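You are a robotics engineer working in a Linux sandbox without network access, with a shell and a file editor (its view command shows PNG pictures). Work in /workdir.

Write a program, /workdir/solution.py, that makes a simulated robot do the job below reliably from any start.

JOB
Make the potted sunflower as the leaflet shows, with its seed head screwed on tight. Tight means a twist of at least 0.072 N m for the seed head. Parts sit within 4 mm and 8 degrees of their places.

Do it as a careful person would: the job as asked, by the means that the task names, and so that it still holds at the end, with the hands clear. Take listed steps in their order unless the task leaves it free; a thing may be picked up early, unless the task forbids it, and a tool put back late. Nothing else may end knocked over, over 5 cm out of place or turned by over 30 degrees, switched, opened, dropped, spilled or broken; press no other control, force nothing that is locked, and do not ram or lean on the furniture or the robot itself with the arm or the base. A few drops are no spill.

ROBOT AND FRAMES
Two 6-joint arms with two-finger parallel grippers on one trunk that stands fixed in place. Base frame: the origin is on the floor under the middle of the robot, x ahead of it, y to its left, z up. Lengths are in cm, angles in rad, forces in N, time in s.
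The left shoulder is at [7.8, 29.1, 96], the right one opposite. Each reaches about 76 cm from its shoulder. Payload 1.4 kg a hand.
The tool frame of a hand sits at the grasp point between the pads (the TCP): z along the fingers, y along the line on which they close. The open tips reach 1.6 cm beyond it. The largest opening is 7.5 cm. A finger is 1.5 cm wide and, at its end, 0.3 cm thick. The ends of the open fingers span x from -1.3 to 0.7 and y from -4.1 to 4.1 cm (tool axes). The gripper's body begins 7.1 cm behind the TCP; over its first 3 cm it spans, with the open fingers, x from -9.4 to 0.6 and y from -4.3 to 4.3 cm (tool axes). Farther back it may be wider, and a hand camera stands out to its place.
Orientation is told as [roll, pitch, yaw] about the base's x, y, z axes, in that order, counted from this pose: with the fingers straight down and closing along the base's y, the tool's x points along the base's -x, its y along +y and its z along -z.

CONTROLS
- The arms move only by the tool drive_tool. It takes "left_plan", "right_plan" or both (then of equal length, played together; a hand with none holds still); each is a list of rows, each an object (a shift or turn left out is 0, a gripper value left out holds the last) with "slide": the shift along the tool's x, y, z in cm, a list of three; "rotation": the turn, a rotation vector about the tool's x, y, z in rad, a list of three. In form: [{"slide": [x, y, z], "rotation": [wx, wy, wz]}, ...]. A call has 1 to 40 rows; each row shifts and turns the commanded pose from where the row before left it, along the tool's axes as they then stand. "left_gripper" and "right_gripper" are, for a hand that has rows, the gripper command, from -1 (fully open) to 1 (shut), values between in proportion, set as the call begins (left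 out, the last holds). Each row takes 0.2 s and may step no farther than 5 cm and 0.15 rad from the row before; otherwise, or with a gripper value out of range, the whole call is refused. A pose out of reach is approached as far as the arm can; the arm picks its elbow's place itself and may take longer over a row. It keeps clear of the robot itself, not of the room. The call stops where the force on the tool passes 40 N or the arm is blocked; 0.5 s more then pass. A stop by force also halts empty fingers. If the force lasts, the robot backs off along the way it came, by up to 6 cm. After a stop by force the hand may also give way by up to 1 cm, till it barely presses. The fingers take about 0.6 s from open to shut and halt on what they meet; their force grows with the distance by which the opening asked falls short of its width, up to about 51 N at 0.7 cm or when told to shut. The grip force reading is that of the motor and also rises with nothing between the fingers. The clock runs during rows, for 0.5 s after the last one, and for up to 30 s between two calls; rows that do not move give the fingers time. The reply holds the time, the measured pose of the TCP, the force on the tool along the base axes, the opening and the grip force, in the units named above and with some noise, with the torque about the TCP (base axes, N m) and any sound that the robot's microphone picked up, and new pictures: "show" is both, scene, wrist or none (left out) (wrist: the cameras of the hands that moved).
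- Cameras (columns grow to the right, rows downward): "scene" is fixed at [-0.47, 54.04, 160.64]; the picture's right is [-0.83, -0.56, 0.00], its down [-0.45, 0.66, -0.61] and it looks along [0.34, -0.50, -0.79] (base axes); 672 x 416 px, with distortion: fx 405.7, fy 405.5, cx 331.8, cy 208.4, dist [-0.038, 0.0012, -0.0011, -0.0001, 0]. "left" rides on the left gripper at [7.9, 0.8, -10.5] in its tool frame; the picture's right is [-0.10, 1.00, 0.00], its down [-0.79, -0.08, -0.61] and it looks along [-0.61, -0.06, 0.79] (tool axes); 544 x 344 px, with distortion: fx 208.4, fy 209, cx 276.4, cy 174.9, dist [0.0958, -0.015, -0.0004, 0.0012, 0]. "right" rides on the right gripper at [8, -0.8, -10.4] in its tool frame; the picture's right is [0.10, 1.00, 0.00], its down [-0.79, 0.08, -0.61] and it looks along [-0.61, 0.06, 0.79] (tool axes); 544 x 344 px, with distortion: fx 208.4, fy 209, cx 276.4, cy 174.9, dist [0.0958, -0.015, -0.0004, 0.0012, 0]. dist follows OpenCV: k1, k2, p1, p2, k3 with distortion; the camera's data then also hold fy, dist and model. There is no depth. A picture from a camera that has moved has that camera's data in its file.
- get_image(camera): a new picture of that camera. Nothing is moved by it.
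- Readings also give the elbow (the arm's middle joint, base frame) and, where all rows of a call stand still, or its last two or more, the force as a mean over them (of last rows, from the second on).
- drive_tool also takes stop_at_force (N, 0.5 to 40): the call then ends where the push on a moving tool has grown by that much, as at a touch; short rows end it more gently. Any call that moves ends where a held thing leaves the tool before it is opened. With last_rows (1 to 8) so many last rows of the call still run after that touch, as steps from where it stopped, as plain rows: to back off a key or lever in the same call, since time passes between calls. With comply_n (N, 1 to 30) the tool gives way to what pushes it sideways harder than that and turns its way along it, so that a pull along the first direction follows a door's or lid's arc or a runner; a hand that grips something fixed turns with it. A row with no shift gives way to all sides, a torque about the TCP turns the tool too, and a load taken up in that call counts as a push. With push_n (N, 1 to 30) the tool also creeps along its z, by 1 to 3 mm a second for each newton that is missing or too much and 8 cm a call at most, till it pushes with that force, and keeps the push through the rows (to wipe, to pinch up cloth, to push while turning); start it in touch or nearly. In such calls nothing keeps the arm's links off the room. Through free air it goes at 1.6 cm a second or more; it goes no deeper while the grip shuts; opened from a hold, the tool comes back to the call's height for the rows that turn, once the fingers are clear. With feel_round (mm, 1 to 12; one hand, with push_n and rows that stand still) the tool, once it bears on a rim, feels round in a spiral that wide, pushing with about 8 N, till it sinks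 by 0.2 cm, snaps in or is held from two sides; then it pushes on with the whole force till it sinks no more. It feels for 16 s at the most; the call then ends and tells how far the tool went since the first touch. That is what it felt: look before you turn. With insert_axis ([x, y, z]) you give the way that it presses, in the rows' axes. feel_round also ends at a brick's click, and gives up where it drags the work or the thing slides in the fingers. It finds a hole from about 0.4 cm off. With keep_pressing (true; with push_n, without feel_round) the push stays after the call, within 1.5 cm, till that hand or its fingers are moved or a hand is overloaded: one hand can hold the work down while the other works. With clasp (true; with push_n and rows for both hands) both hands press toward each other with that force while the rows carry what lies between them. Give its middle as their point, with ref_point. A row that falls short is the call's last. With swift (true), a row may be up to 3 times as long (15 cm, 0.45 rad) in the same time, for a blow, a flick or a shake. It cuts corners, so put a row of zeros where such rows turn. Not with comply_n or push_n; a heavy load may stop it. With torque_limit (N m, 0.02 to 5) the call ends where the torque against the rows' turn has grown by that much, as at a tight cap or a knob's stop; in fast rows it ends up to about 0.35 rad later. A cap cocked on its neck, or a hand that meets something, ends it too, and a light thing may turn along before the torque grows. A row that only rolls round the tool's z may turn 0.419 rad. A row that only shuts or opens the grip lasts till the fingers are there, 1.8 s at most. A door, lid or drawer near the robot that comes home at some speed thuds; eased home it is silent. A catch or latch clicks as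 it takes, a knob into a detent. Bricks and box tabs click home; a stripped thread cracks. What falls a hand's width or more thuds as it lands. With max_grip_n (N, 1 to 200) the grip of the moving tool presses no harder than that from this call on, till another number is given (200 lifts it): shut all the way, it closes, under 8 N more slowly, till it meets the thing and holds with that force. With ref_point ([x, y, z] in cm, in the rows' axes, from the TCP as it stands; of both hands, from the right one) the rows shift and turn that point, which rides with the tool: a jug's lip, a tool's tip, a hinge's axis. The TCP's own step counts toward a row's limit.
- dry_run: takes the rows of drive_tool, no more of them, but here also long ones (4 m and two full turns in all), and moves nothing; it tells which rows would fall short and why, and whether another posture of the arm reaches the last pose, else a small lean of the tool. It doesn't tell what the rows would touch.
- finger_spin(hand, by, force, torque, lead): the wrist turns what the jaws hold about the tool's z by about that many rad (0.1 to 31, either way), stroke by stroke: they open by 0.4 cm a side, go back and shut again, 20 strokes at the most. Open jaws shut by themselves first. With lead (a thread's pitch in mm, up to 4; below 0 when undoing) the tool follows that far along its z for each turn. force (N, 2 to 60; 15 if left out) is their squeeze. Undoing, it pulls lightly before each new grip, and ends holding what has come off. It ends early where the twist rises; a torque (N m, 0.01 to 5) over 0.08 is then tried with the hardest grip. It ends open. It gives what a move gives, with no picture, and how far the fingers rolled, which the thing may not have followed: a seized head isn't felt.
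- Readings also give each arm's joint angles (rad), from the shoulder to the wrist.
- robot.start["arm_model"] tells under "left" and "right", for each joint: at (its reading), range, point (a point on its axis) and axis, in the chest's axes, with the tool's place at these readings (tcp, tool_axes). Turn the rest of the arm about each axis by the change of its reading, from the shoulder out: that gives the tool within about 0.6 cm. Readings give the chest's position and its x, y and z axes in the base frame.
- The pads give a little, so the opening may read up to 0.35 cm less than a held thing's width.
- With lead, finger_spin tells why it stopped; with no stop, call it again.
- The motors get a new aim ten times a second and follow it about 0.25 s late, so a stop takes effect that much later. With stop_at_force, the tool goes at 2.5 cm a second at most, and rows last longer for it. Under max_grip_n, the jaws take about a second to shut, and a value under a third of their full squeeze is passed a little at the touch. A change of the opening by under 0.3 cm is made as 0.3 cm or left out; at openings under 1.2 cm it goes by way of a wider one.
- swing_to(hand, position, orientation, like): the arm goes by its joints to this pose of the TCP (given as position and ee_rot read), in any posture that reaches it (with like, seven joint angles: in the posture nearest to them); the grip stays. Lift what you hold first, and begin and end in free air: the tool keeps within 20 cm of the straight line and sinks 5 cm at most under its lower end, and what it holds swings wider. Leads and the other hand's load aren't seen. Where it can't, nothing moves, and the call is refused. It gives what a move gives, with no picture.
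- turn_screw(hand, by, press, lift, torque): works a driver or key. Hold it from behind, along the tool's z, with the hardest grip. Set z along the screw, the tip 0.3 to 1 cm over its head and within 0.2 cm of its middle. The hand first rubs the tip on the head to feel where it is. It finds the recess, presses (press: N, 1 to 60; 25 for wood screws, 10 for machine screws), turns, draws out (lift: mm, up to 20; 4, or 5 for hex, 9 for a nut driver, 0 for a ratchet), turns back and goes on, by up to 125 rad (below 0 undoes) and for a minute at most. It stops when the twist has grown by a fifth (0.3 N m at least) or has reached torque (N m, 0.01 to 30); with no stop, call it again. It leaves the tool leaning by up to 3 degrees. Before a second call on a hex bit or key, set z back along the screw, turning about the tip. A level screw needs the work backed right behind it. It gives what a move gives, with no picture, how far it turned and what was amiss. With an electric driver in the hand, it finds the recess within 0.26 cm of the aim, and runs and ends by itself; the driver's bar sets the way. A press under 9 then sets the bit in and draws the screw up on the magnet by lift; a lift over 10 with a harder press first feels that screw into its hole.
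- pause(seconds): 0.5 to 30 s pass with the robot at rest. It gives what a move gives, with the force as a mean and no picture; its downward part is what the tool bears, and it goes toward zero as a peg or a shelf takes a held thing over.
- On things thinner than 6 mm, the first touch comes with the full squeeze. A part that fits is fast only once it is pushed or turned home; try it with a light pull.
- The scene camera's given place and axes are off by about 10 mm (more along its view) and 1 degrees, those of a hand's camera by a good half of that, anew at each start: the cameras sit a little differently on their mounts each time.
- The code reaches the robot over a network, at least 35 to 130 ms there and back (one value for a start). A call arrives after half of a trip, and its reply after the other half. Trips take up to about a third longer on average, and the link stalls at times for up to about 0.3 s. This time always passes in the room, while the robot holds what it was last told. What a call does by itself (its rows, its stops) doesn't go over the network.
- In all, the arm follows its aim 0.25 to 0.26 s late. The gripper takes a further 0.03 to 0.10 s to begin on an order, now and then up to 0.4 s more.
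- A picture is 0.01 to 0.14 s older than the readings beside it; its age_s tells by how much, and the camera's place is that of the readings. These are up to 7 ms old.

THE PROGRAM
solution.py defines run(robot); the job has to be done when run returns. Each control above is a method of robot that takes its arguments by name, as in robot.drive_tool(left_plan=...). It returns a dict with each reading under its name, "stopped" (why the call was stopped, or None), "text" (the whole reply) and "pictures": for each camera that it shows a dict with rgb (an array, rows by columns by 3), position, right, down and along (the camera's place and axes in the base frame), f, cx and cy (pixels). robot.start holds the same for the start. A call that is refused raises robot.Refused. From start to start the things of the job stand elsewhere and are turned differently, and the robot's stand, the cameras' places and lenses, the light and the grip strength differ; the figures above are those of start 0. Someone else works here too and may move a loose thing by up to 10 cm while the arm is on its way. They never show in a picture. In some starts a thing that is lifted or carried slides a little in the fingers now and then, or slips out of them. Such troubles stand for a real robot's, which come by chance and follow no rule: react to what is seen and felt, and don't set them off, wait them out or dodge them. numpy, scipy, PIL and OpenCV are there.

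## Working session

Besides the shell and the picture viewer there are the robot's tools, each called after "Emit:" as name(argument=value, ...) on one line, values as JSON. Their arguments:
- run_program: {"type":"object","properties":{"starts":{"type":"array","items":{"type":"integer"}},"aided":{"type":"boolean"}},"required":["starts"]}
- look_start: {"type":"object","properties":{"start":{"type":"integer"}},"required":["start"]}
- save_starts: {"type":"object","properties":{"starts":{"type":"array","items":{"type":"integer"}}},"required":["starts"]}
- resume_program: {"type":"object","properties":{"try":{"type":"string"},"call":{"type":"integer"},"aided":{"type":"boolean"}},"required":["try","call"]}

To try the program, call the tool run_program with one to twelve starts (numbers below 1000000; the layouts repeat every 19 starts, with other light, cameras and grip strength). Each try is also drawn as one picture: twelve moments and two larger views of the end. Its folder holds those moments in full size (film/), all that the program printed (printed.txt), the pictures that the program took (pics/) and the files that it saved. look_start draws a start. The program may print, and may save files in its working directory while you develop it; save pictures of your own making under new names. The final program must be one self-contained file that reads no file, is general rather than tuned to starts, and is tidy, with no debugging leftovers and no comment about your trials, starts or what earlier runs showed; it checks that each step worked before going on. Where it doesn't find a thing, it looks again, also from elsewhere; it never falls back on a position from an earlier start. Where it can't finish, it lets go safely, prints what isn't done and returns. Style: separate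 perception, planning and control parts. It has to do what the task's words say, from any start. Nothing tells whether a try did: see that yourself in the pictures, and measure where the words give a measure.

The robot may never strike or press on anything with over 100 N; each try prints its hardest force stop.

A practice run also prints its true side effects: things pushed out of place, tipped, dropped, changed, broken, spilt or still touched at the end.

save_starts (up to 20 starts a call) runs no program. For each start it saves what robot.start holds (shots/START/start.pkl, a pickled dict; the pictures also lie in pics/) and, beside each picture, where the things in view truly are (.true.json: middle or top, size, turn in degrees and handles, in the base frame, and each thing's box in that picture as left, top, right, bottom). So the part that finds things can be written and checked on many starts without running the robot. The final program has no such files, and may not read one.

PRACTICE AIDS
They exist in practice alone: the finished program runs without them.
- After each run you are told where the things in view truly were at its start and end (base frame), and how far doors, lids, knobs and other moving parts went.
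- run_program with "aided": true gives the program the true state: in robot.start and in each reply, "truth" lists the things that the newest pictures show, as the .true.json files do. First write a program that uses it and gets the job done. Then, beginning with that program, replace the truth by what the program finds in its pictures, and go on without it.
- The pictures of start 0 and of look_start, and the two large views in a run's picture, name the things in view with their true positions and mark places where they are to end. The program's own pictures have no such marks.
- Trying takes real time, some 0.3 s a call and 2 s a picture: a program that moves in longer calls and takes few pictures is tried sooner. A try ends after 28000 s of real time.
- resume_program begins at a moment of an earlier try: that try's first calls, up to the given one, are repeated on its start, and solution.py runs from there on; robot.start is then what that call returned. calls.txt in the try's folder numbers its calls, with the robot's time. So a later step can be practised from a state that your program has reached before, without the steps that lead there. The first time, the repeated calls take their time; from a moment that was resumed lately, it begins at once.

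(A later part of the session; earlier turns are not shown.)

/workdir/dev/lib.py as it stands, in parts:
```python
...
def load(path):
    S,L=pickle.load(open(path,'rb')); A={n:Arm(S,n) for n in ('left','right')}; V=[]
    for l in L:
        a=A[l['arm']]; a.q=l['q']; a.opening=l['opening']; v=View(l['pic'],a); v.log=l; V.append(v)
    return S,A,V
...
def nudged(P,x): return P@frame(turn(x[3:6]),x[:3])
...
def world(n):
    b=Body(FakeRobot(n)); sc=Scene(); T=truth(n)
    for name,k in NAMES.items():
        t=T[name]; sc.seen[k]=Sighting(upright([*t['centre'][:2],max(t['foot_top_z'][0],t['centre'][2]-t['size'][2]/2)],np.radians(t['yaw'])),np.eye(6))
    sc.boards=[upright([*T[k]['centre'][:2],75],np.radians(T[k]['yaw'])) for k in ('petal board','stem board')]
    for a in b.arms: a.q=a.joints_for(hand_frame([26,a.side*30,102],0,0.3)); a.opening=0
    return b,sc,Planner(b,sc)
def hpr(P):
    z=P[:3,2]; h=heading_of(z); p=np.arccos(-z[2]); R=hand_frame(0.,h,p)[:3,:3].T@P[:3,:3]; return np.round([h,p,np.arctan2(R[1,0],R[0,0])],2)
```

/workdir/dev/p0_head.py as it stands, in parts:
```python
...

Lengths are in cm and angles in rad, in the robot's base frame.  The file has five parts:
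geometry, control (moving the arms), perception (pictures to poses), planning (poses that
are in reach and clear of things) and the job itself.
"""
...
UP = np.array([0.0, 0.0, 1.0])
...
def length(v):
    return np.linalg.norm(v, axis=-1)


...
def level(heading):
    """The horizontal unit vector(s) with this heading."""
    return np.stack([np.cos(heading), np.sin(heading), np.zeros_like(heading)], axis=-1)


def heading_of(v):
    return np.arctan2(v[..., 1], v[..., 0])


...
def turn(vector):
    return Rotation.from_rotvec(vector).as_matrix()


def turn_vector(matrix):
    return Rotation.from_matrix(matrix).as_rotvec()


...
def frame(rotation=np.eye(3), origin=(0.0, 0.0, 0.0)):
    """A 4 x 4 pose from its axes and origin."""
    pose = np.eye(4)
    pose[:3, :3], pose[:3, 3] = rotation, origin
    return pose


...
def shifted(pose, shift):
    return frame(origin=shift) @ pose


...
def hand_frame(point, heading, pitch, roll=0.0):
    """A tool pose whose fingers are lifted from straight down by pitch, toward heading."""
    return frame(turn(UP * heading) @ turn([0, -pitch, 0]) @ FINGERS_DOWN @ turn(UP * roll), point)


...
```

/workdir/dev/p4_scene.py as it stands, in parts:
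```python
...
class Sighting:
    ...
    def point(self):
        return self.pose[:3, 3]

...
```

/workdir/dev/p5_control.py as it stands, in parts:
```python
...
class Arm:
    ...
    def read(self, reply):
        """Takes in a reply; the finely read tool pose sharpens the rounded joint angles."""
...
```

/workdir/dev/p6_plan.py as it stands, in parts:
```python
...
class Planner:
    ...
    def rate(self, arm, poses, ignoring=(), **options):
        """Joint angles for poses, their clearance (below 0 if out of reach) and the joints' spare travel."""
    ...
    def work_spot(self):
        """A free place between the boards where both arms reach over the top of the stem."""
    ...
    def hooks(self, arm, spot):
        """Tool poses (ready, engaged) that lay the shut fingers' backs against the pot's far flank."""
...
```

```bash
cd /workdir/dev; cat p6_plan.py lib.py t.py
```

```text
# =============================================================================== planning

FINGER_CORNER = np.array([0.6, 0.0, 1.6])  # the lowest point of a finger that is lifted forward
STEM_SEAT = 5.4                            # height of the planted stem's foot over the table
PLATFORM = (upright([2.0, 0.0, 79.0]), (15.5, 46.0), 0.0, 7.5)


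def hand_spheres(opening):
    """Spheres (x, y, z, radius) that fill the hand, in the tool frame."""
    finger = np.array([[0.0, 0.1, 0.8, 0.6], [-0.8, 0.2, -0.6, 1.3], [-0.4, 0.6, -2.6, 1.2],
                       [-2.8, 0.3, -2.8, 1.4], [-0.7, 1.2, -4.8, 1.6], [-3.8, 0.6, -4.8, 1.6],
                       [-7.4, 1.0, -6.6, 1.8]]) + [0, opening / 2, 0, 0]
    palm = [[x, y, -8.8, 2.2] for x in (-1.3, -4.4, -7.5) for y in (-2.8, 0, 2.8)]
    rest = [[-4.4, 0, -12.5, 3.6], [-4.4, 0, -17, 4.8], [4, 0, -11.5, 1.8], [8, 0, -11.2, 2.1]]
    return np.vstack([finger, finger * [1, -1, 1, 1], palm, rest])


def blocks_of(kind, pose):
    """Upright rounded blocks (pose, half sizes, corner radius, height) that hold a thing."""
    if kind is POT:
        return [(pose, (0, 0), 5.0, 6.7), (shifted(pose, 6.7 * UP), (0, 0), 5.72, POT_HEIGHT - 6.7)]
    if kind is STEM:
        return [(pose, (0, 0), 0.8, STEM_SHOULDER), (pose, (0, 0), 0.3, STEM_LENGTH)]
    x, y, z = np.abs(np.vstack(kind.pieces)).max(0)
    return [(pose, (x - y, 0), y, z)] if kind is LEAVES else [(pose, (0, 0), x, z)]


def gaps(spheres, blocks):
    """The least distance from each set of spheres, of shape (..., count, 4), to any block."""
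    least = np.inf
    for pose, halves, radius, height in blocks:
        local = apply(inverse(pose), spheres[..., :3])
        side = length(np.maximum(np.abs(local[..., :2]) - halves, 0)) - radius - 1e-3
        end = np.abs(local[..., 2] - height / 2) - height / 2
        distance = np.hypot(np.maximum(side, 0), np.maximum(end, 0)) + np.minimum(np.maximum(side, end), 0)
        least = np.minimum(least, np.min(distance - spheres[..., 3], -1))
    return least


class Scene:
    """What is known of the things: where they were last seen, and which a hand holds."""

    def __init__(self):
        self.boards = []
        self.fixtures = [PLATFORM, (upright([50.0, 0.0, TABLE - 5]), (80.0, 90.0), 0.0, 5.0)]
        self.seen = {}   # kind: Sighting
        self.held = {}   # arm: (kind, its pose in the tool frame)

    def blocks(self, ignoring=()):
        boards = [(pose, (13.5, 9.5), 0.0, BOARD_THICKNESS) for pose in self.boards]
        return self.fixtures + boards + [block for kind, thing in self.seen.items() if kind not in ignoring
                                         for block in blocks_of(kind, thing.pose)]


class Planner:
    """Chooses poses and routes that are in reach and clear of the things and of the other arm."""

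    def __init__(self, body, scene):
        self.body, self.scene = body, scene

    def spheres(self, arm, q, opening=None, loaded=True):
        """Spheres that fill the forearm, the hand and what it holds, at these joint angles."""
        local = hand_spheres(arm.opening if opening is None else opening)
        if loaded and arm in self.scene.held:
            kind, pose = self.scene.held[arm]
            corners = np.vstack(kind.pieces)
            axis = np.outer(np.linspace(0, STEM_LENGTH if kind is STEM else kind.height, 14), UP)
            points = apply(pose, np.vstack([corners[::len(corners) // 29], axis]))
            local = np.vstack([local, np.c_[points, np.full(len(points), 0.4)]])
        pivots = arm.chain.links(q + arm.offsets)[1]
        forearm = [pivots[..., 3, :] + share * (pivots[..., 2, :] - pivots[..., 3, :]) for share in (0, 0.25, 0.5)]
        centres = np.concatenate([apply(arm.pose_at(q), local[:, :3]), np.stack(forearm, -2)], -2)
        radii = np.broadcast_to(np.r_[local[:, 3], 5, 5, 5], centres.shape[:-1])
        return np.concatenate([centres, radii[..., None]], -1)

    def clearance(self, arm, q, ignoring=(), opening=None, other_q=None, loaded=True):
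        """The arm's least distance from the things and the other arm, for each row of q."""
        own = self.spheres(arm, q, opening, loaded)
        other = self.body.other(arm)
        theirs = self.spheres(other, other.q if other_q is None else other_q)
        apart = (length(own[..., :, None, :3] - theirs[..., None, :, :3])
                 - own[..., :, None, 3] - theirs[..., None, :, 3])
        return np.minimum(gaps(own, self.scene.blocks(ignoring)), apart.min((-1, -2)) - 0.5)

    def rate(self, arm, poses, ignoring=(), **options):
        """Joint angles for poses, their clearance (below 0 if out of reach) and the joints' spare travel."""
        seed = np.zeros(poses.shape[:-2] + (6,)) + [0, 0.5, 1.4, 1.0, 1.57, 0]
        seed[..., 0] = arm.heading_to(poses[..., :3, 3])
        q, arrived = arm.solve(poses, seed)
        room = np.full(arrived.shape, -9.0)
        if arrived.any():
            room[arrived] = self.clearance(arm, q[arrived], ignoring, **options)
        spare = np.minimum(q - arm.chain.low, arm.chain.high - q) - JOINT_MARGIN
        return q, room, spare.min(-1)

    def route(self, arm, goal, ignoring=()):
        """Waypoints of joint angles to goal: straight there, or by way of poses higher up and farther back."""
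        ends = np.array([arm.q, goal])
        tight = np.minimum(self.clearance(arm, ends, ignoring), 2.5)
        tips = arm.pose_at(ends)[:, :3, 3]

        def legs(starts, stops):
            """For each leg: its length, plus a price for coming near things."""
            q = np.linspace(starts, stops, 16, axis=1)
            points = arm.pose_at(q)[..., :3, 3]
            wanted = np.minimum(2.5, np.min(tight + 0.2 * length(points[..., None, :] - tips), -1))
            short = np.max(wanted - self.clearance(arm, q, ignoring), -1).clip(0)
            return length(np.diff(points, axis=1)).sum(-1) + 8 * length(stops - starts) + 40 * short, short

        price, short = legs(ends[:1], ends[1:])
        if short[0] < 0.25:
            return [goal]
        options = [(price[0], short[0], [goal])]
        vias = []
        for q, pose in zip(ends, arm.pose_at(ends)):
            back = -level(arm.heading_to(pose[:3, 3]))
            shifts = [rise * UP + retreat * back for rise, retreat in
                      ((5, 0), (12, 0), (2, 7), (8, 8), (18, 6), (8, 16), (22, 16), (0, 13))]
            vias.append(arm.solve(np.array([shifted(pose, shift) for shift in shifts]), q)[0])
        first, last = np.vstack([ends[:1], vias[0]]), np.vstack([ends[1:], vias[1]])
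        out, home = legs(ends[[0] * len(first)], first), legs(last, ends[[1] * len(last)])
        for i, via in enumerate(first):
            if out[1][i] < 1.5:
                across = legs(np.tile(via, (len(last), 1)), last)
                options += [(out[0][i] + across[0][j] + home[0][j], max(out[1][i], across[1][j], home[1][j]),
                             [via, last[j], goal]) for j in range(len(last))]
        _, short, waypoints = min(options, key=lambda option: option[0])
        if short > 1.8:
            raise Trouble(f"there is no clear way for the {arm.name} arm")
        return waypoints

    def camera_poses(self, arm, point, azimuths, distances, elevations, sides, rises):
        """Tool poses whose camera has point that far to the side of, and above, the middle of its view."""
        poses = []
        for azimuth, distance, elevation, side, rise in product(azimuths, distances, elevations, sides, rises):
            pose = hand_frame(0.0, azimuth + side, 0.914 - elevation - rise)
            camera = point + distance * (np.sin(elevation) * UP - np.cos(elevation) * level(azimuth))
            poses.append(shifted(pose, camera - apply(pose, inverse(arm.grip)[:3, 3])))
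        return np.array(poses)

    def best(self, arm, poses, merits, ignoring=(), least_room=1.0, **options):
        """The joint angles of the pose with the most merit and room, or None."""
        q, room, spare = self.rate(arm, poses, ignoring, **options)
        score = np.where(room > least_room, merits + 0.3 * np.minimum(room, 3) + 2 * np.minimum(spare, 0.15), -np.inf)
        return q[np.argmax(score)] if np.isfinite(score.max()) else None

    def overlook(self, arm, point, distance):
        """Joint angles that look down on point from about this distance, with shut fingers out of the way."""
        azimuths = arm.heading_to(point) + np.linspace(-0.9, 0.9, 7)
        poses = self.camera_poses(arm, point, azimuths, distance * np.array([1, 1.2, 1.5]), (0.6, 0.8, 1.0),
                                  (0,), (-0.35,))
        sight = apply(poses, inverse(arm.grip)[None, :3, 3])[:, 0] - point
        return self.best(arm, poses, 2 * unit(sight)[:, 2] - 3 * length(sight) / distance, least_room=2.0)

    def watch(self, arm, point, elevation, holder_q):
        """Joint angles from which this arm sees point from the side of the other one."""
        holder = self.body.other(arm)
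        across = unit((holder.camera_at(holder_q)[:3, 3] - point) * [1, 1, 0])
        azimuths = arm.heading_to(point) + np.linspace(-0.6, 0.9, 7) * -arm.side
        poses = self.camera_poses(arm, point, azimuths, (16, 18, 21, 25), elevation + np.array([-0.15, 0, 0.15]),
                                  (-0.5, 0.5), (0.0,))
        sight = apply(poses, inverse(arm.grip)[None, :3, 3])[:, 0] - point
        apart = angle_between(sight * [1, 1, 0], across)
        merits = 4 * np.sin(apart) - 0.2 * length(sight) - 2 * np.abs(np.arcsin(unit(sight)[:, 2]) - elevation)
        return self.best(arm, poses, merits, least_room=2.0, other_q=holder_q, opening=0.0)

    def work_spot(self):
        """A free place between the boards where both arms reach over the top of the stem."""
        pot = self.scene.seen[POT].point
        corners = [apply(pose, box((-13.5, 13.5), (-9.5, 9.5), (0,))) for pose in self.scene.boards]
        front = np.mean([np.sort(points[:, 0])[:2].mean() for points in corners])
        spots = np.vstack([pot, [[x, y, TABLE] for x in np.arange(max(front + 3.5, 34), pot[0] - 2)
                                 for y in pot[1] + np.arange(-10, 11) if abs(y - pot[1]) < 0.6 * (pot[0] - x)]
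                           or np.zeros((0, 3))])
        track = np.linspace(np.tile(pot, (len(spots), 1)), spots, 8, axis=1) + 0.8 * UP
        blocks = self.scene.blocks([POT])[len(self.scene.fixtures):]
        room = gaps(np.concatenate([track, np.full(track.shape[:2] + (1,), 4.6)], -1)[:, 1:], blocks)
        reach = np.max([length((spots - arm.base)[:, :2]) for arm in self.body.arms], 0)
        cost = np.maximum(reach, 46) + 0.15 * length(spots - pot) + 1.5 * np.maximum(3 - room, 0)
        cost[1:] += np.where(room[1:] < 0.7, np.inf, 2.0)
        return spots[np.argmin(cost)]

    def hooks(self, arm, spot):
        """Tool poses (ready, engaged) that lay the shut fingers' backs against the pot's far flank."""
        pot = self.scene.seen[POT].point
        pull = heading_of(pot - spot)
        engaged, ready, merits = [], [], []
        for slant, pitch, roll, height in product((0.55, 0.7, 0.85), (0.6, 0.8, 1.0, 1.2), (0.3, 0.7, 1.1, 1.5),
                                                  (4.0, 5.2)):
            flank = 0.5 * pull - arm.side * slant
            pose = hand_frame(0.0, 0.0, pitch, arm.side * roll)
            outer = unit([-0.3 * roll / 1.5, 0, 0] + np.array([0, 0, 0]) + 1e-9) * 0
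            pose = turned_about(pose, np.zeros(3), turn(UP * (flank - arm.side * (1.5 - roll) * 0.25)))
            outward = level(flank + arm.side * np.pi / 2)
            pose = shifted(pose, pot + height * UP + (4.27 + 0.154 * height + 0.6) * outward)
            engaged.append(pose)
            ready.append(shifted(pose, 2.0 * outward + 2.0 * UP - 5 * level(flank)))
            merits.append(-2 * abs(slant - 0.75) - 0.2 * height)
        engaged, ready = np.array(engaged), np.array(ready)
        hand = hand_spheres(0.0)
        hand = hand[hand[:, 2] < -2]
        placed = np.concatenate([apply(engaged, hand[:, :3]), np.broadcast_to(hand[:, 3:], (len(engaged), len(hand), 1))], -1)
        off_pot = gaps(placed, blocks_of(POT, self.scene.seen[POT].pose))
        track = np.array([ready] + [[shifted(pose, share * (spot - pot)) for pose in engaged]
                                    for share in np.linspace(0, 1.05, 6)])
        _, room, spare = self.rate(arm, track, [POT], opening=0.0)
        room, spare = room.min(0), spare.min(0)
        score = np.where((room > 0.5) & (off_pot > -0.1), np.array(merits) + 0.5 * np.minimum(room, 2.5)
                         + np.minimum(off_pot, 0.6) + 2 * np.minimum(spare, 0.15), -np.inf)
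        choice = np.argmax(score)
        return (ready[choice], engaged[choice]) if np.isfinite(score[choice]) else None
import os,pickle,glob,json,time
from scipy.optimize import least_squares
_d=os.path.dirname(os.path.abspath(__file__))
for _f in sorted(glob.glob(_d+'/p[0-9]_*.py')):
    if 'tmp' not in _f: exec(compile(open(_f).read(),_f,'exec'))
np.set_printoptions(precision=3,suppress=True,linewidth=170)
def load(path):
    S,L=pickle.load(open(path,'rb')); A={n:Arm(S,n) for n in ('left','right')}; V=[]
    for l in L:
        a=A[l['arm']]; a.q=l['q']; a.opening=l['opening']; v=View(l['pic'],a); v.log=l; V.append(v)
    return S,A,V
def show(view,items=(),scale=2,crop=None,gamma=0.75):
    "items: (pixels,colour)"
    im=(255*np.clip(view.rgb[...,::-1],0,1)**gamma).astype(np.uint8)
    x0,y0,x1,y1=crop or (0,0,im.shape[1],im.shape[0]); x0=max(int(x0),0); y0=max(int(y0),0)
    im=im[y0:int(y1),x0:int(x1)]
    if im.size==0: return np.zeros((10,10,3),np.uint8)
    im=cv2.resize(im,None,fx=scale,fy=scale,interpolation=cv2.INTER_CUBIC)
    for px,c in items:
        for p in px:
            if np.all(np.abs(p)<5000): cv2.circle(im,tuple(np.int32(((p-[x0,y0]+0.5)*scale-0.5)*8)),8,c,-1,cv2.LINE_AA,3)
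    return im[::-1,::-1].copy()
def hcat(ims):
    H=max(i.shape[0] for i in ims); return np.hstack([cv2.copyMakeBorder(i,0,H-i.shape[0],0,3,0) for i in ims])
def vcat(ims):
    W=max(i.shape[1] for i in ims); return np.vstack([cv2.copyMakeBorder(i,0,3,0,W-i.shape[1],0) for i in ims])
def grid(ims,n,out='../v/a.png'): cv2.imwrite(out,vcat([hcat(ims[i:i+n]) for i in range(0,len(ims),n)]))
def nudged(P,x): return P@frame(turn(x[3:6]),x[:3])
def hulldist(view,placement,pieces,px):
    "signed pixel distance of points to the union"
    best=np.full(len(px),1e9)
    for piece in pieces:
        p=view.pixels(apply(placement,piece)); loc=apply(placement,piece); fl=loc[:,:2]/loc[:,2:]
        o=cv2.convexHull(np.float32(fl*200),returnPoints=False)[:,0]; h=fl[o]*200; s=np.roll(h,-1,0)-h; n=unit(s)@[[0,-1],[1,0]]
        best=np.minimum(best,(px@n.T-np.sum(h*n,1)).max(1))
    return best
def undist(view,px):
    K=np.array([[view.focal[0],0,view.centre[0]],[0,view.focal[1],view.centre[1]],[0,0,1]])
    return cv2.undistortPoints(px[:,None].astype(float),K,view.distortion)[:,0]*200
NAMES={'plaster-filled flower pot':POT,'sunflower stem':STEM,'leaf pair':LEAVES,'calyx':CALYX,'large petal ring':LARGE_RING,'small petal ring':SMALL_RING,'seed head':SEED_HEAD}
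def truth(n):
    T={}
    for f in glob.glob(f'{_d}/../shots/{n%19}/pics/*.true.json'):
        for t in json.load(open(f))['things']: T[t['name']]=t
    return T
class FakeRobot:
    def __init__(s,n): s.start=pickle.load(open(f'{_d}/../shots/{n}/start.pkl','rb'))
def world(n):
    b=Body(FakeRobot(n)); sc=Scene(); T=truth(n)
    for name,k in NAMES.items():
        t=T[name]; sc.seen[k]=Sighting(upright([*t['centre'][:2],max(t['foot_top_z'][0],t['centre'][2]-t['size'][2]/2)],np.radians(t['yaw'])),np.eye(6))
    sc.boards=[upright([*T[k]['centre'][:2],75],np.radians(T[k]['yaw'])) for k in ('petal board','stem board')]
    for a in b.arms: a.q=a.joints_for(hand_frame([26,a.side*30,102],0,0.3)); a.opening=0
    return b,sc,Planner(b,sc)
def hpr(P):
    z=P[:3,2]; h=heading_of(z); p=np.arccos(-z[2]); R=hand_frame(0.,h,p)[:3,:3].T@P[:3,:3]; return np.round([h,p,np.arctan2(R[1,0],R[0,0])],2)
from lib import *
for n in range(19):
    b,sc,pl=world(n); t=time.time(); s=pl.work_spot(); p=sc.seen[POT].point
    r=[pl.hooks(a,s) for a in b.arms] if length(s-p)>0.1 else []
    print(n,p[:2],s[:2],[round(length((s-a.base)[:2])) for a in b.arms],[None if x is None else (hpr(x[1]).tolist(),round(x[1][2,3])) for x in r],'%.1f'%(time.time()-t))
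```

View /workdir/start0/pics/000_scene.png

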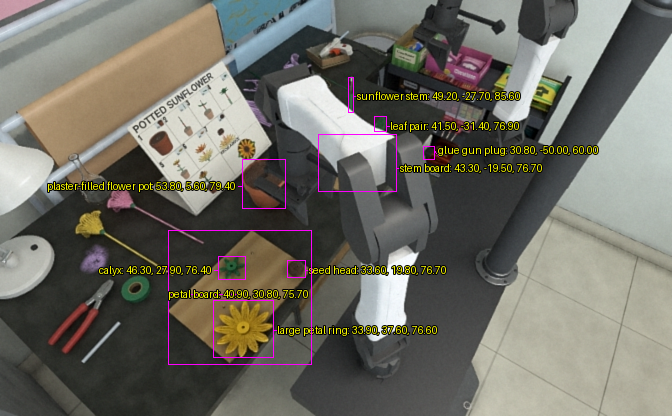

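```bash
cd /workdir/dev; cat old_tmp.py; cat cal.py; ls ../runs; cat ../shots/0/pics/*scene.true.json | python3 -c "
import json,sys
d=json.load(sys.stdin)
for t in d['things']: print({k:v for k,v in t.items() if k!='box'})
print([k for k in d])"
```

```text
def camera_frame(picture):
    axes = np.transpose([picture["right"], picture["down"], picture["along"]])
    return frame(turn(turn_vector(axes)), picture["position"])
class View:
    def __init__(s,p,arm):
        s.p=p; LOG.append(dict(pic=p,arm=arm.name,q=arm.q.copy(),opening=arm.opening,way=arm.way.copy()))
LOG=[]
SURVEY=((24,0.0,100,0.0,0.0),(27,0.65,100,0.15,0.0),(34,0.55,100,0.55,-0.55),(28,-0.25,99,0.4,0.65))
def survey_pose(arm,r,az,z,pitch,dy):
    h=-arm.side*az
    return hand_frame(np.r_[(arm.base+r*level(h))[:2],z],h-arm.side*dy,pitch)
def run(robot):
    import pickle
    b=Body(robot)
    for arm in b.arms:
        p=arm.pose[:3,3]
        if p[2]<98: b.slide(arm,hand_frame([p[0],p[1],100],0,0.35),2)
    for i,s in enumerate(SURVEY):
        b.travel({a:[a.joints_for(survey_pose(a,*s))] for a in b.arms},rest=2)
        for a in b.arms:
            print(a.name,np.round(a.pose[:3,3]-survey_pose(a,*s)[:3,3],2),np.round(a.bias,3)); b.look(a)
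    for a in b.arms:
        b.set_opening(a,2.5); b.look(a); b.set_opening(a,0); b.look(a); b.set_opening(a,7.5)
    a=b.right; rng=np.random.default_rng(0)
    g=hand_frame([40,-5,103],0.6,0.5); b.travel({a:[a.joints_for(g)]})
    for k in range(6):
        E=[]
        for i in range(6):
            b.settle(a,g,0.0,1); E.append(length(a.pose[:3,3]-g[:3,3]))
        print(np.round(E,3)); g=shifted(g,rng.normal(0,0.3,3))
    for k in range(10):
        g=shifted(g,[0,0,-0.25]); b.drive({a:[a.joints_for(g)]}); print(np.round(a.pose[:3,3]-g[:3,3],2),end='')
    pickle.dump((robot.start,LOG),open('log.pkl','wb'))
from lib import *
import sys
ims=[]
for n in map(int,sys.argv[1:]):
    S,A,V=load(f'../runs/008_start{n}/log.pkl'); T=truth(n); t0=time.time()
    for a in A.values(): calibrate_fingers(a,[v for v in V if v.arm is a])
    V=V[:8]; t1=time.time()
    B,sup=calibrate_arms(list(A.values()),V); t2=time.time()
    print(n,np.round(sup,2),'t %.1f %.1f'%(t1-t0,t2-t1))
    for a in A.values(): M=a.mount@a.grip; print('  ',a.name,a.offsets,M[:3,3],turn_vector(M[:3,:3]))
    print('   boards',[(np.round(b[:2,3]-min((T[k]['centre'][:2] for k in ('petal board','stem board')),key=lambda c:length(c-b[:2,3])),2)) for b in B])
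    items={id(v):[(v.outline(inverse(v.camera)@b,BOARD.pieces)[1],(0,0,255)) for b in B] for v in V}
    for name,k in NAMES.items():
        t=time.time(); c=candidates(k,V,3); r=[]
        for p in c:
            p=shifted(p,[0,0,0 if k is POT else 0.8]); s=measure(k,V,p,doubt(1,0.01 if k in(POT,STEM) else .5,0.01 if k in(POT,STEM) else .2,.1)); r.append(s)
        if not r: print('   ',name,'none'); continue
        s=max(r,key=lambda s:s.support); tt=T[name]; cen=s.point+s.pose[:3,2]*tt['size'][2]/2
        print('    %-26s'%name,np.round([q.support for q in r],2),np.round(cen-tt['centre'],2),'tilt %.0f/%d'%(np.degrees(s.tilt),tt['tilt']),'%.1fs'%(time.time()-t))
        for v in V: items[id(v)].append((v.outline(inverse(v.camera)@s.pose,k.pieces)[1][::2],(255,0,255)))
    ims+=[show(v,items[id(v)],1,(0,0,544,260)) for v in V[:6]]
grid(ims[:12],3,'../v/a%s.png'%sys.argv[1])
002_start2
003_start2
004_start2
005_start7
006_start0
008_start1
008_start10
008_start11
008_start13
008_start4
008_start7
009_start1
010_start1
011_start1
011_start4
{'name': 'plaster-filled flower pot', 'centre': [53.8, 5.6, 79.4], 'size': [11.4, 11.4, 8.8], 'yaw': 78.0, 'tilt': 0, 'foot_top_z': [75.0, 83.8]}
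{'name': 'sunflower stem', 'centre': [49.2, -27.7, 85.6], 'size': [1.7, 1.7, 19.6], 'yaw': -81.0, 'tilt': 0, 'foot_top_z': [75.8, 95.4]}
{'name': 'leaf pair', 'centre': [41.5, -31.4, 76.9], 'size': [14.4, 3.4, 2.2], 'yaw': -75.0, 'tilt': 0, 'foot_top_z': [75.8, 78.0]}
{'name': 'calyx', 'centre': [46.3, 27.9, 76.4], 'size': [6.4, 5.7, 1.2], 'yaw': -73.0, 'tilt': 0, 'foot_top_z': [75.8, 77.0]}
{'name': 'large petal ring', 'centre': [33.9, 37.6, 76.6], 'size': [12.4, 12.4, 1.7], 'yaw': 8.0, 'tilt': 0, 'foot_top_z': [75.8, 77.5]}
{'name': 'small petal ring', 'centre': [42.6, -14.9, 76.6], 'size': [9.2, 8.8, 1.7], 'yaw': 26.0, 'tilt': 0, 'foot_top_z': [75.8, 77.5]}
{'name': 'seed head', 'centre': [33.6, 19.8, 76.7], 'size': [4.0, 4.0, 1.9], 'yaw': 76.0, 'tilt': 0, 'foot_top_z': [75.8, 77.7]}
{'name': 'petal board', 'centre': [40.9, 30.8, 75.7], 'size': [27.0, 19.0, 1.5], 'yaw': -92.0, 'tilt': 0, 'foot_top_z': [75.0, 76.5]}
{'name': 'stem board', 'centre': [43.3, -19.5, 76.7], 'size': [27.0, 19.0, 3.5], 'yaw': -81.0, 'tilt': 0, 'foot_top_z': [75.0, 78.5]}
{'name': 'glue gun plug', 'centre': [30.8, -50.0, 60.0], 'size': [3.6, 2.0, 4.5], 'yaw': -90.0, 'tilt': 90, 'foot_top_z': [59.0, 61.0]}
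['time_s', 'things']
```

```bash
cd /workdir/dev; python3 - <<'E'
s=open('p0_head.py').read()
s=s.replace('''def turn_vector(matrix):
    return Rotation.from_matrix(matrix).as_rotvec()''','''def turn_vector(matrix):
    return Rotation.from_matrix(matrix.reshape(-1, 3, 3)).as_rotvec().reshape(matrix.shape[:-1])''')
s=s.replace('''The file has five parts:
geometry, control (moving the arms), perception (pictures to poses), planning (poses that
are in reach and clear of things) and the job itself.''','''The file's parts are geometry,
shapes, perception (pictures to poses), control (moving the arms), planning (poses that are in
reach and clear of things) and the job itself.''')
open('p0_head.py','w').write(s)
s=open('lib.py').read()
s=s.replace("def nudged(P,x): return P@frame(turn(x[3:6]),x[:3])\n","def nudged_own(P,x): return P@frame(turn(x[3:6]),x[:3])\n")
open('lib.py','w').write(s)
E
sed -i 's/nudged(/nudged_own(/g' shp.py fing.py; time python3 t.py
```

```text
0 [53.8  5.6] [39.161  1.6  ] [44, 46] [None, None] 0.3
1 [55.5  7.5] [42.157  4.5  ] [44, 50] [None, None] 0.2
2 [ 42.7 -10.3] [34.  -6.3] [46, 37] [None, None] 0.3
3 [50.  -3.7] [40.318  0.3  ] [45, 46] [None, None] 0.2
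4 [38.2  4.3] [38.2  4.3] [41, 47] [] 0.0
5 [43. -4.] [39. -2.] [46, 43] [None, None] 0.3
6 [47.5  1.5] [40.558  0.5  ] [45, 46] [None, None] 0.2
7 [61.1  2.6] [42.158 -0.4  ] [47, 47] [None, None] 0.3
8 [44.8 -4.4] [37.  -3.4] [46, 41] [None, None] 0.2
9 [49.2  4.6] [38.922  3.6  ] [42, 47] [None, None] 0.2
10 [53.6 -1.7] [40.434 -0.7  ] [46, 45] [None, None] 0.2
11 [45.6 -9.8] [34.  -7.8] [47, 36] [None, None] 0.3
12 [49.2  3.8] [40.   0.8] [45, 46] [None, None] 0.2
13 [54.  11.6] [38.658  9.6  ] [39, 51] [None, None] 0.3
14 [53.8  1.4] [44.537  0.4  ] [49, 49] [None, None] 0.2
15 [51.1 -3.2] [40.  -1.2] [46, 45] [None, None] 0.2
16 [44.3 -3.9] [39.  -1.9] [46, 43] [None, None] 0.2
17 [61.9  6.1] [41.618  0.1  ] [46, 47] [None, None] 0.3
18 [49.2  1.8] [40.   0.8] [45, 46] [None, None] 0.2
real	0m5.005s
user	0m4.796s
sys	0m0.274s
```

```bash
cd /workdir/dev; python3 - <<'E'
s=open('p6_plan.py').read()
i=s.index('    def hooks(')
s=s[:i]+'''    def hook(self, arm, spot):
        """Tool poses (ready, engaged) that lay the shut fingers' backs against the pot's far flank."""
        pot = self.scene.seen[POT].point
        pull, height = heading_of(pot - spot), 4.0
        tracks, merits = [], []
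        for slant, pitch, roll in product((0.45, 0.6, 0.75, 0.9), (0.7, 0.9, 1.1, 1.3), (0.9, 1.2, 1.5)):
            flank = 0.5 * pull - arm.side * slant
            outward = level(flank + arm.side * np.pi / 2)
            pose = hand_frame(pot + height * UP + 5.6 * outward + 0.8 * level(flank), flank, pitch, -arm.side * roll)
            tracks.append([shifted(pose, 2.5 * outward + 1.0 * UP - 3 * level(flank))]
                          + [shifted(pose, share * (spot - pot)) for share in np.linspace(0, 1.05, 6)])
            merits.append(-4 * abs(slant - 0.75) + roll)
        tracks = np.array(tracks)
        _, room, spare = self.rate(arm, tracks, [POT], opening=0.0)
        room, spare = room.min(1), spare.min(1)
        score = np.where(room > 0.5, np.array(merits) + 0.7 * np.minimum(room, 2.5) + 2 * np.minimum(spare, 0.15), -np.inf)
        return tracks[np.argmax(score), :2] if np.isfinite(score.max()) else None
'''
open('p6_plan.py','w').write(s)
E
cat > t.py <<'E'
from lib import *
for n in range(19):
    b,sc,pl=world(n); t=time.time(); s=pl.work_spot(); p=sc.seen[POT].point
    r=[pl.hook(a,s) for a in b.arms] if length(s-p)>0.1 else []
    print(n,p[:2],s[:2],sc.seen[STEM].point[:2],[None if x is None else (hpr(x[1]).tolist(),round(float(pl.rate(a,x[1:],[POT],opening=0.)[1][0]),1)) for a,x in zip(b.arms,r)],'%.1f'%(time.time()-t))
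E
python3 t.py
```

```text
0 [53.8  5.6] [39.161  1.6  ] [ 49.2 -27.7] [([-0.62, 0.7, -1.5], 2.7), ([0.88, 0.7, 1.5], 2.7)] 0.2
1 [55.5  7.5] [42.157  4.5  ] [ 54. -25.] [([-0.64, 0.7, -1.5], 2.7), ([0.86, 0.7, 1.5], 2.7)] 0.2
2 [ 42.7 -10.3] [34.  -6.3] [ 37.7 -43.9] [([-0.97, 0.7, -1.5], 2.7), ([0.53, 0.7, 1.5], 2.7)] 0.2
3 [50.  -3.7] [40.318  0.3  ] [ 48.1 -41.5] [([-0.95, 0.7, -1.5], 2.7), ([0.55, 0.7, 1.5], 2.7)] 0.2
4 [38.2  4.3] [38.2  4.3] [ 40.5 -28.5] [] 0.0
5 [43. -4.] [39. -2.] [ 38.  -39.6] [([-0.98, 0.7, -1.5], 2.7), ([0.52, 0.7, 1.5], 2.7)] 0.2
6 [47.5  1.5] [40.558  0.5  ] [ 49.2 -29.8] [([-0.68, 0.7, -1.5], 2.7), ([0.82, 0.7, 1.5], 2.7)] 0.2
7 [61.1  2.6] [42.158 -0.4  ] [ 50.9 -36.4] [([-0.67, 0.7, -1.5], 2.7), ([0.83, 0.9, 1.5], 2.8)] 0.2
8 [44.8 -4.4] [37.  -3.4] [ 37.8 -36.5] [([-0.81, 0.7, -1.5], 2.7), ([0.69, 0.7, 1.5], 2.7)] 0.2
9 [49.2  4.6] [38.922  3.6  ] [ 48.5 -28.8] [([-0.7, 0.7, -1.5], 2.7), ([0.8, 0.7, 1.5], 2.7)] 0.2
10 [53.6 -1.7] [40.434 -0.7  ] [ 54.  -38.9] [([-0.79, 0.7, -1.5], 2.7), ([0.71, 0.7, 1.5], 2.7)] 0.2
11 [45.6 -9.8] [34.  -7.8] [ 35.  -47.5] [([-0.84, 0.7, -1.5], 2.7), ([0.66, 0.7, 1.5], 2.7)] 0.2
12 [49.2  3.8] [40.   0.8] [ 46.1 -33.2] [([-0.59, 0.7, -1.5], 2.7), ([0.91, 0.7, 1.5], 2.7)] 0.2
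13 [54.  11.6] [38.658  9.6  ] [ 51.4 -20.6] [([-0.69, 0.7, -1.5], 2.7), ([0.81, 0.7, 1.5], 2.7)] 0.2
14 [53.8  1.4] [44.537  0.4  ] [ 51.8 -33. ] [([-0.7, 0.7, -1.5], 2.7), ([0.8, 0.7, 1.5], 2.7)] 0.1
15 [51.1 -3.2] [40.  -1.2] [ 40.3 -41.4] [([-0.84, 0.7, -1.5], 2.7), ([0.66, 0.7, 1.5], 2.7)] 0.2
16 [44.3 -3.9] [39.  -1.9] [ 46.7 -36.8] [([-0.93, 0.7, -1.5], 2.7), ([0.57, 0.7, 1.5], 2.7)] 0.2
17 [61.9  6.1] [41.618  0.1  ] [ 52.6 -31.6] [([-0.61, 0.7, -1.5], 2.7), ([0.89, 1.1, 1.5], 2.8)] 0.2
18 [49.2  1.8] [40.   0.8] [ 43.7 -33.1] [([-0.7, 0.7, -1.5], 2.7), ([0.8, 0.7, 1.5], 2.7)] 0.2
```

```bash
cd /workdir; ls runs/008_start1 runs/008_start1/pics | head -30; head -5 runs/008_start1/calls.txt | cut -c1-200; df -h /workdir | tail -1; du -sh runs; python3 - <<'E'
import pickle
S,L=pickle.load(open('/workdir/runs/008_start1/log.pkl','rb'))
print([k for k in S]); print(S['text'][:300] if 'text' in S else '')
E
```

```text
runs/008_start1:
calls.txt
film
film.png
log.pkl
pics
printed.txt
solution.py

runs/008_start1/pics:
000_left.json
000_left.png
000_right.json
000_right.png
000_scene.json
000_scene.png
002_left.json
002_left.png
003_right.json
003_right.png
006_left.json
006_left.png
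007_right.json
007_right.png
009_left.json
009_left.png
010_right.json
010_right.png
013_left.json
013_left.png
1 3.0 s drive_tool
2 3.1 s get_image
3 3.1 s get_image
4 5.9 s drive_tool
5 6.0 s get_image
/dev/vda        252G  1.7G   80G   3% /
246M	runs
['stopped', 'text', 'clock', 'left_position', 'left_ee_rot', 'left_ft_force', 'left_moment', 'left_grip_width', 'left_grip_force', 'left_joint angles', 'left_elbow', 'right_position', 'right_ee_rot', 'right_ft_force', 'right_moment', 'right_grip_width', 'right_grip_force', 'right_joint angles', 'right_elbow', 'chest position', 'chest axes', 'truth', 'pictures', 'arm_model']
clock: 0.0
left_position: [22.8, 48.55, 103.03]
left_ee_rot: [0.01, 0.0, 0.009]
left_ft_force: [-0.5, -0.5, 0.2]
left_moment: [0.01, 0.01, -0.01]
left_grip_width: 7.51
left_grip_force: 0.0
left_joint angles: [-0.716, 0.047, 0.0, 1.578, 1.511, 1.578, -0.707]
left_elbow: [8.47, 32.11, 122.4]
right_pos
```

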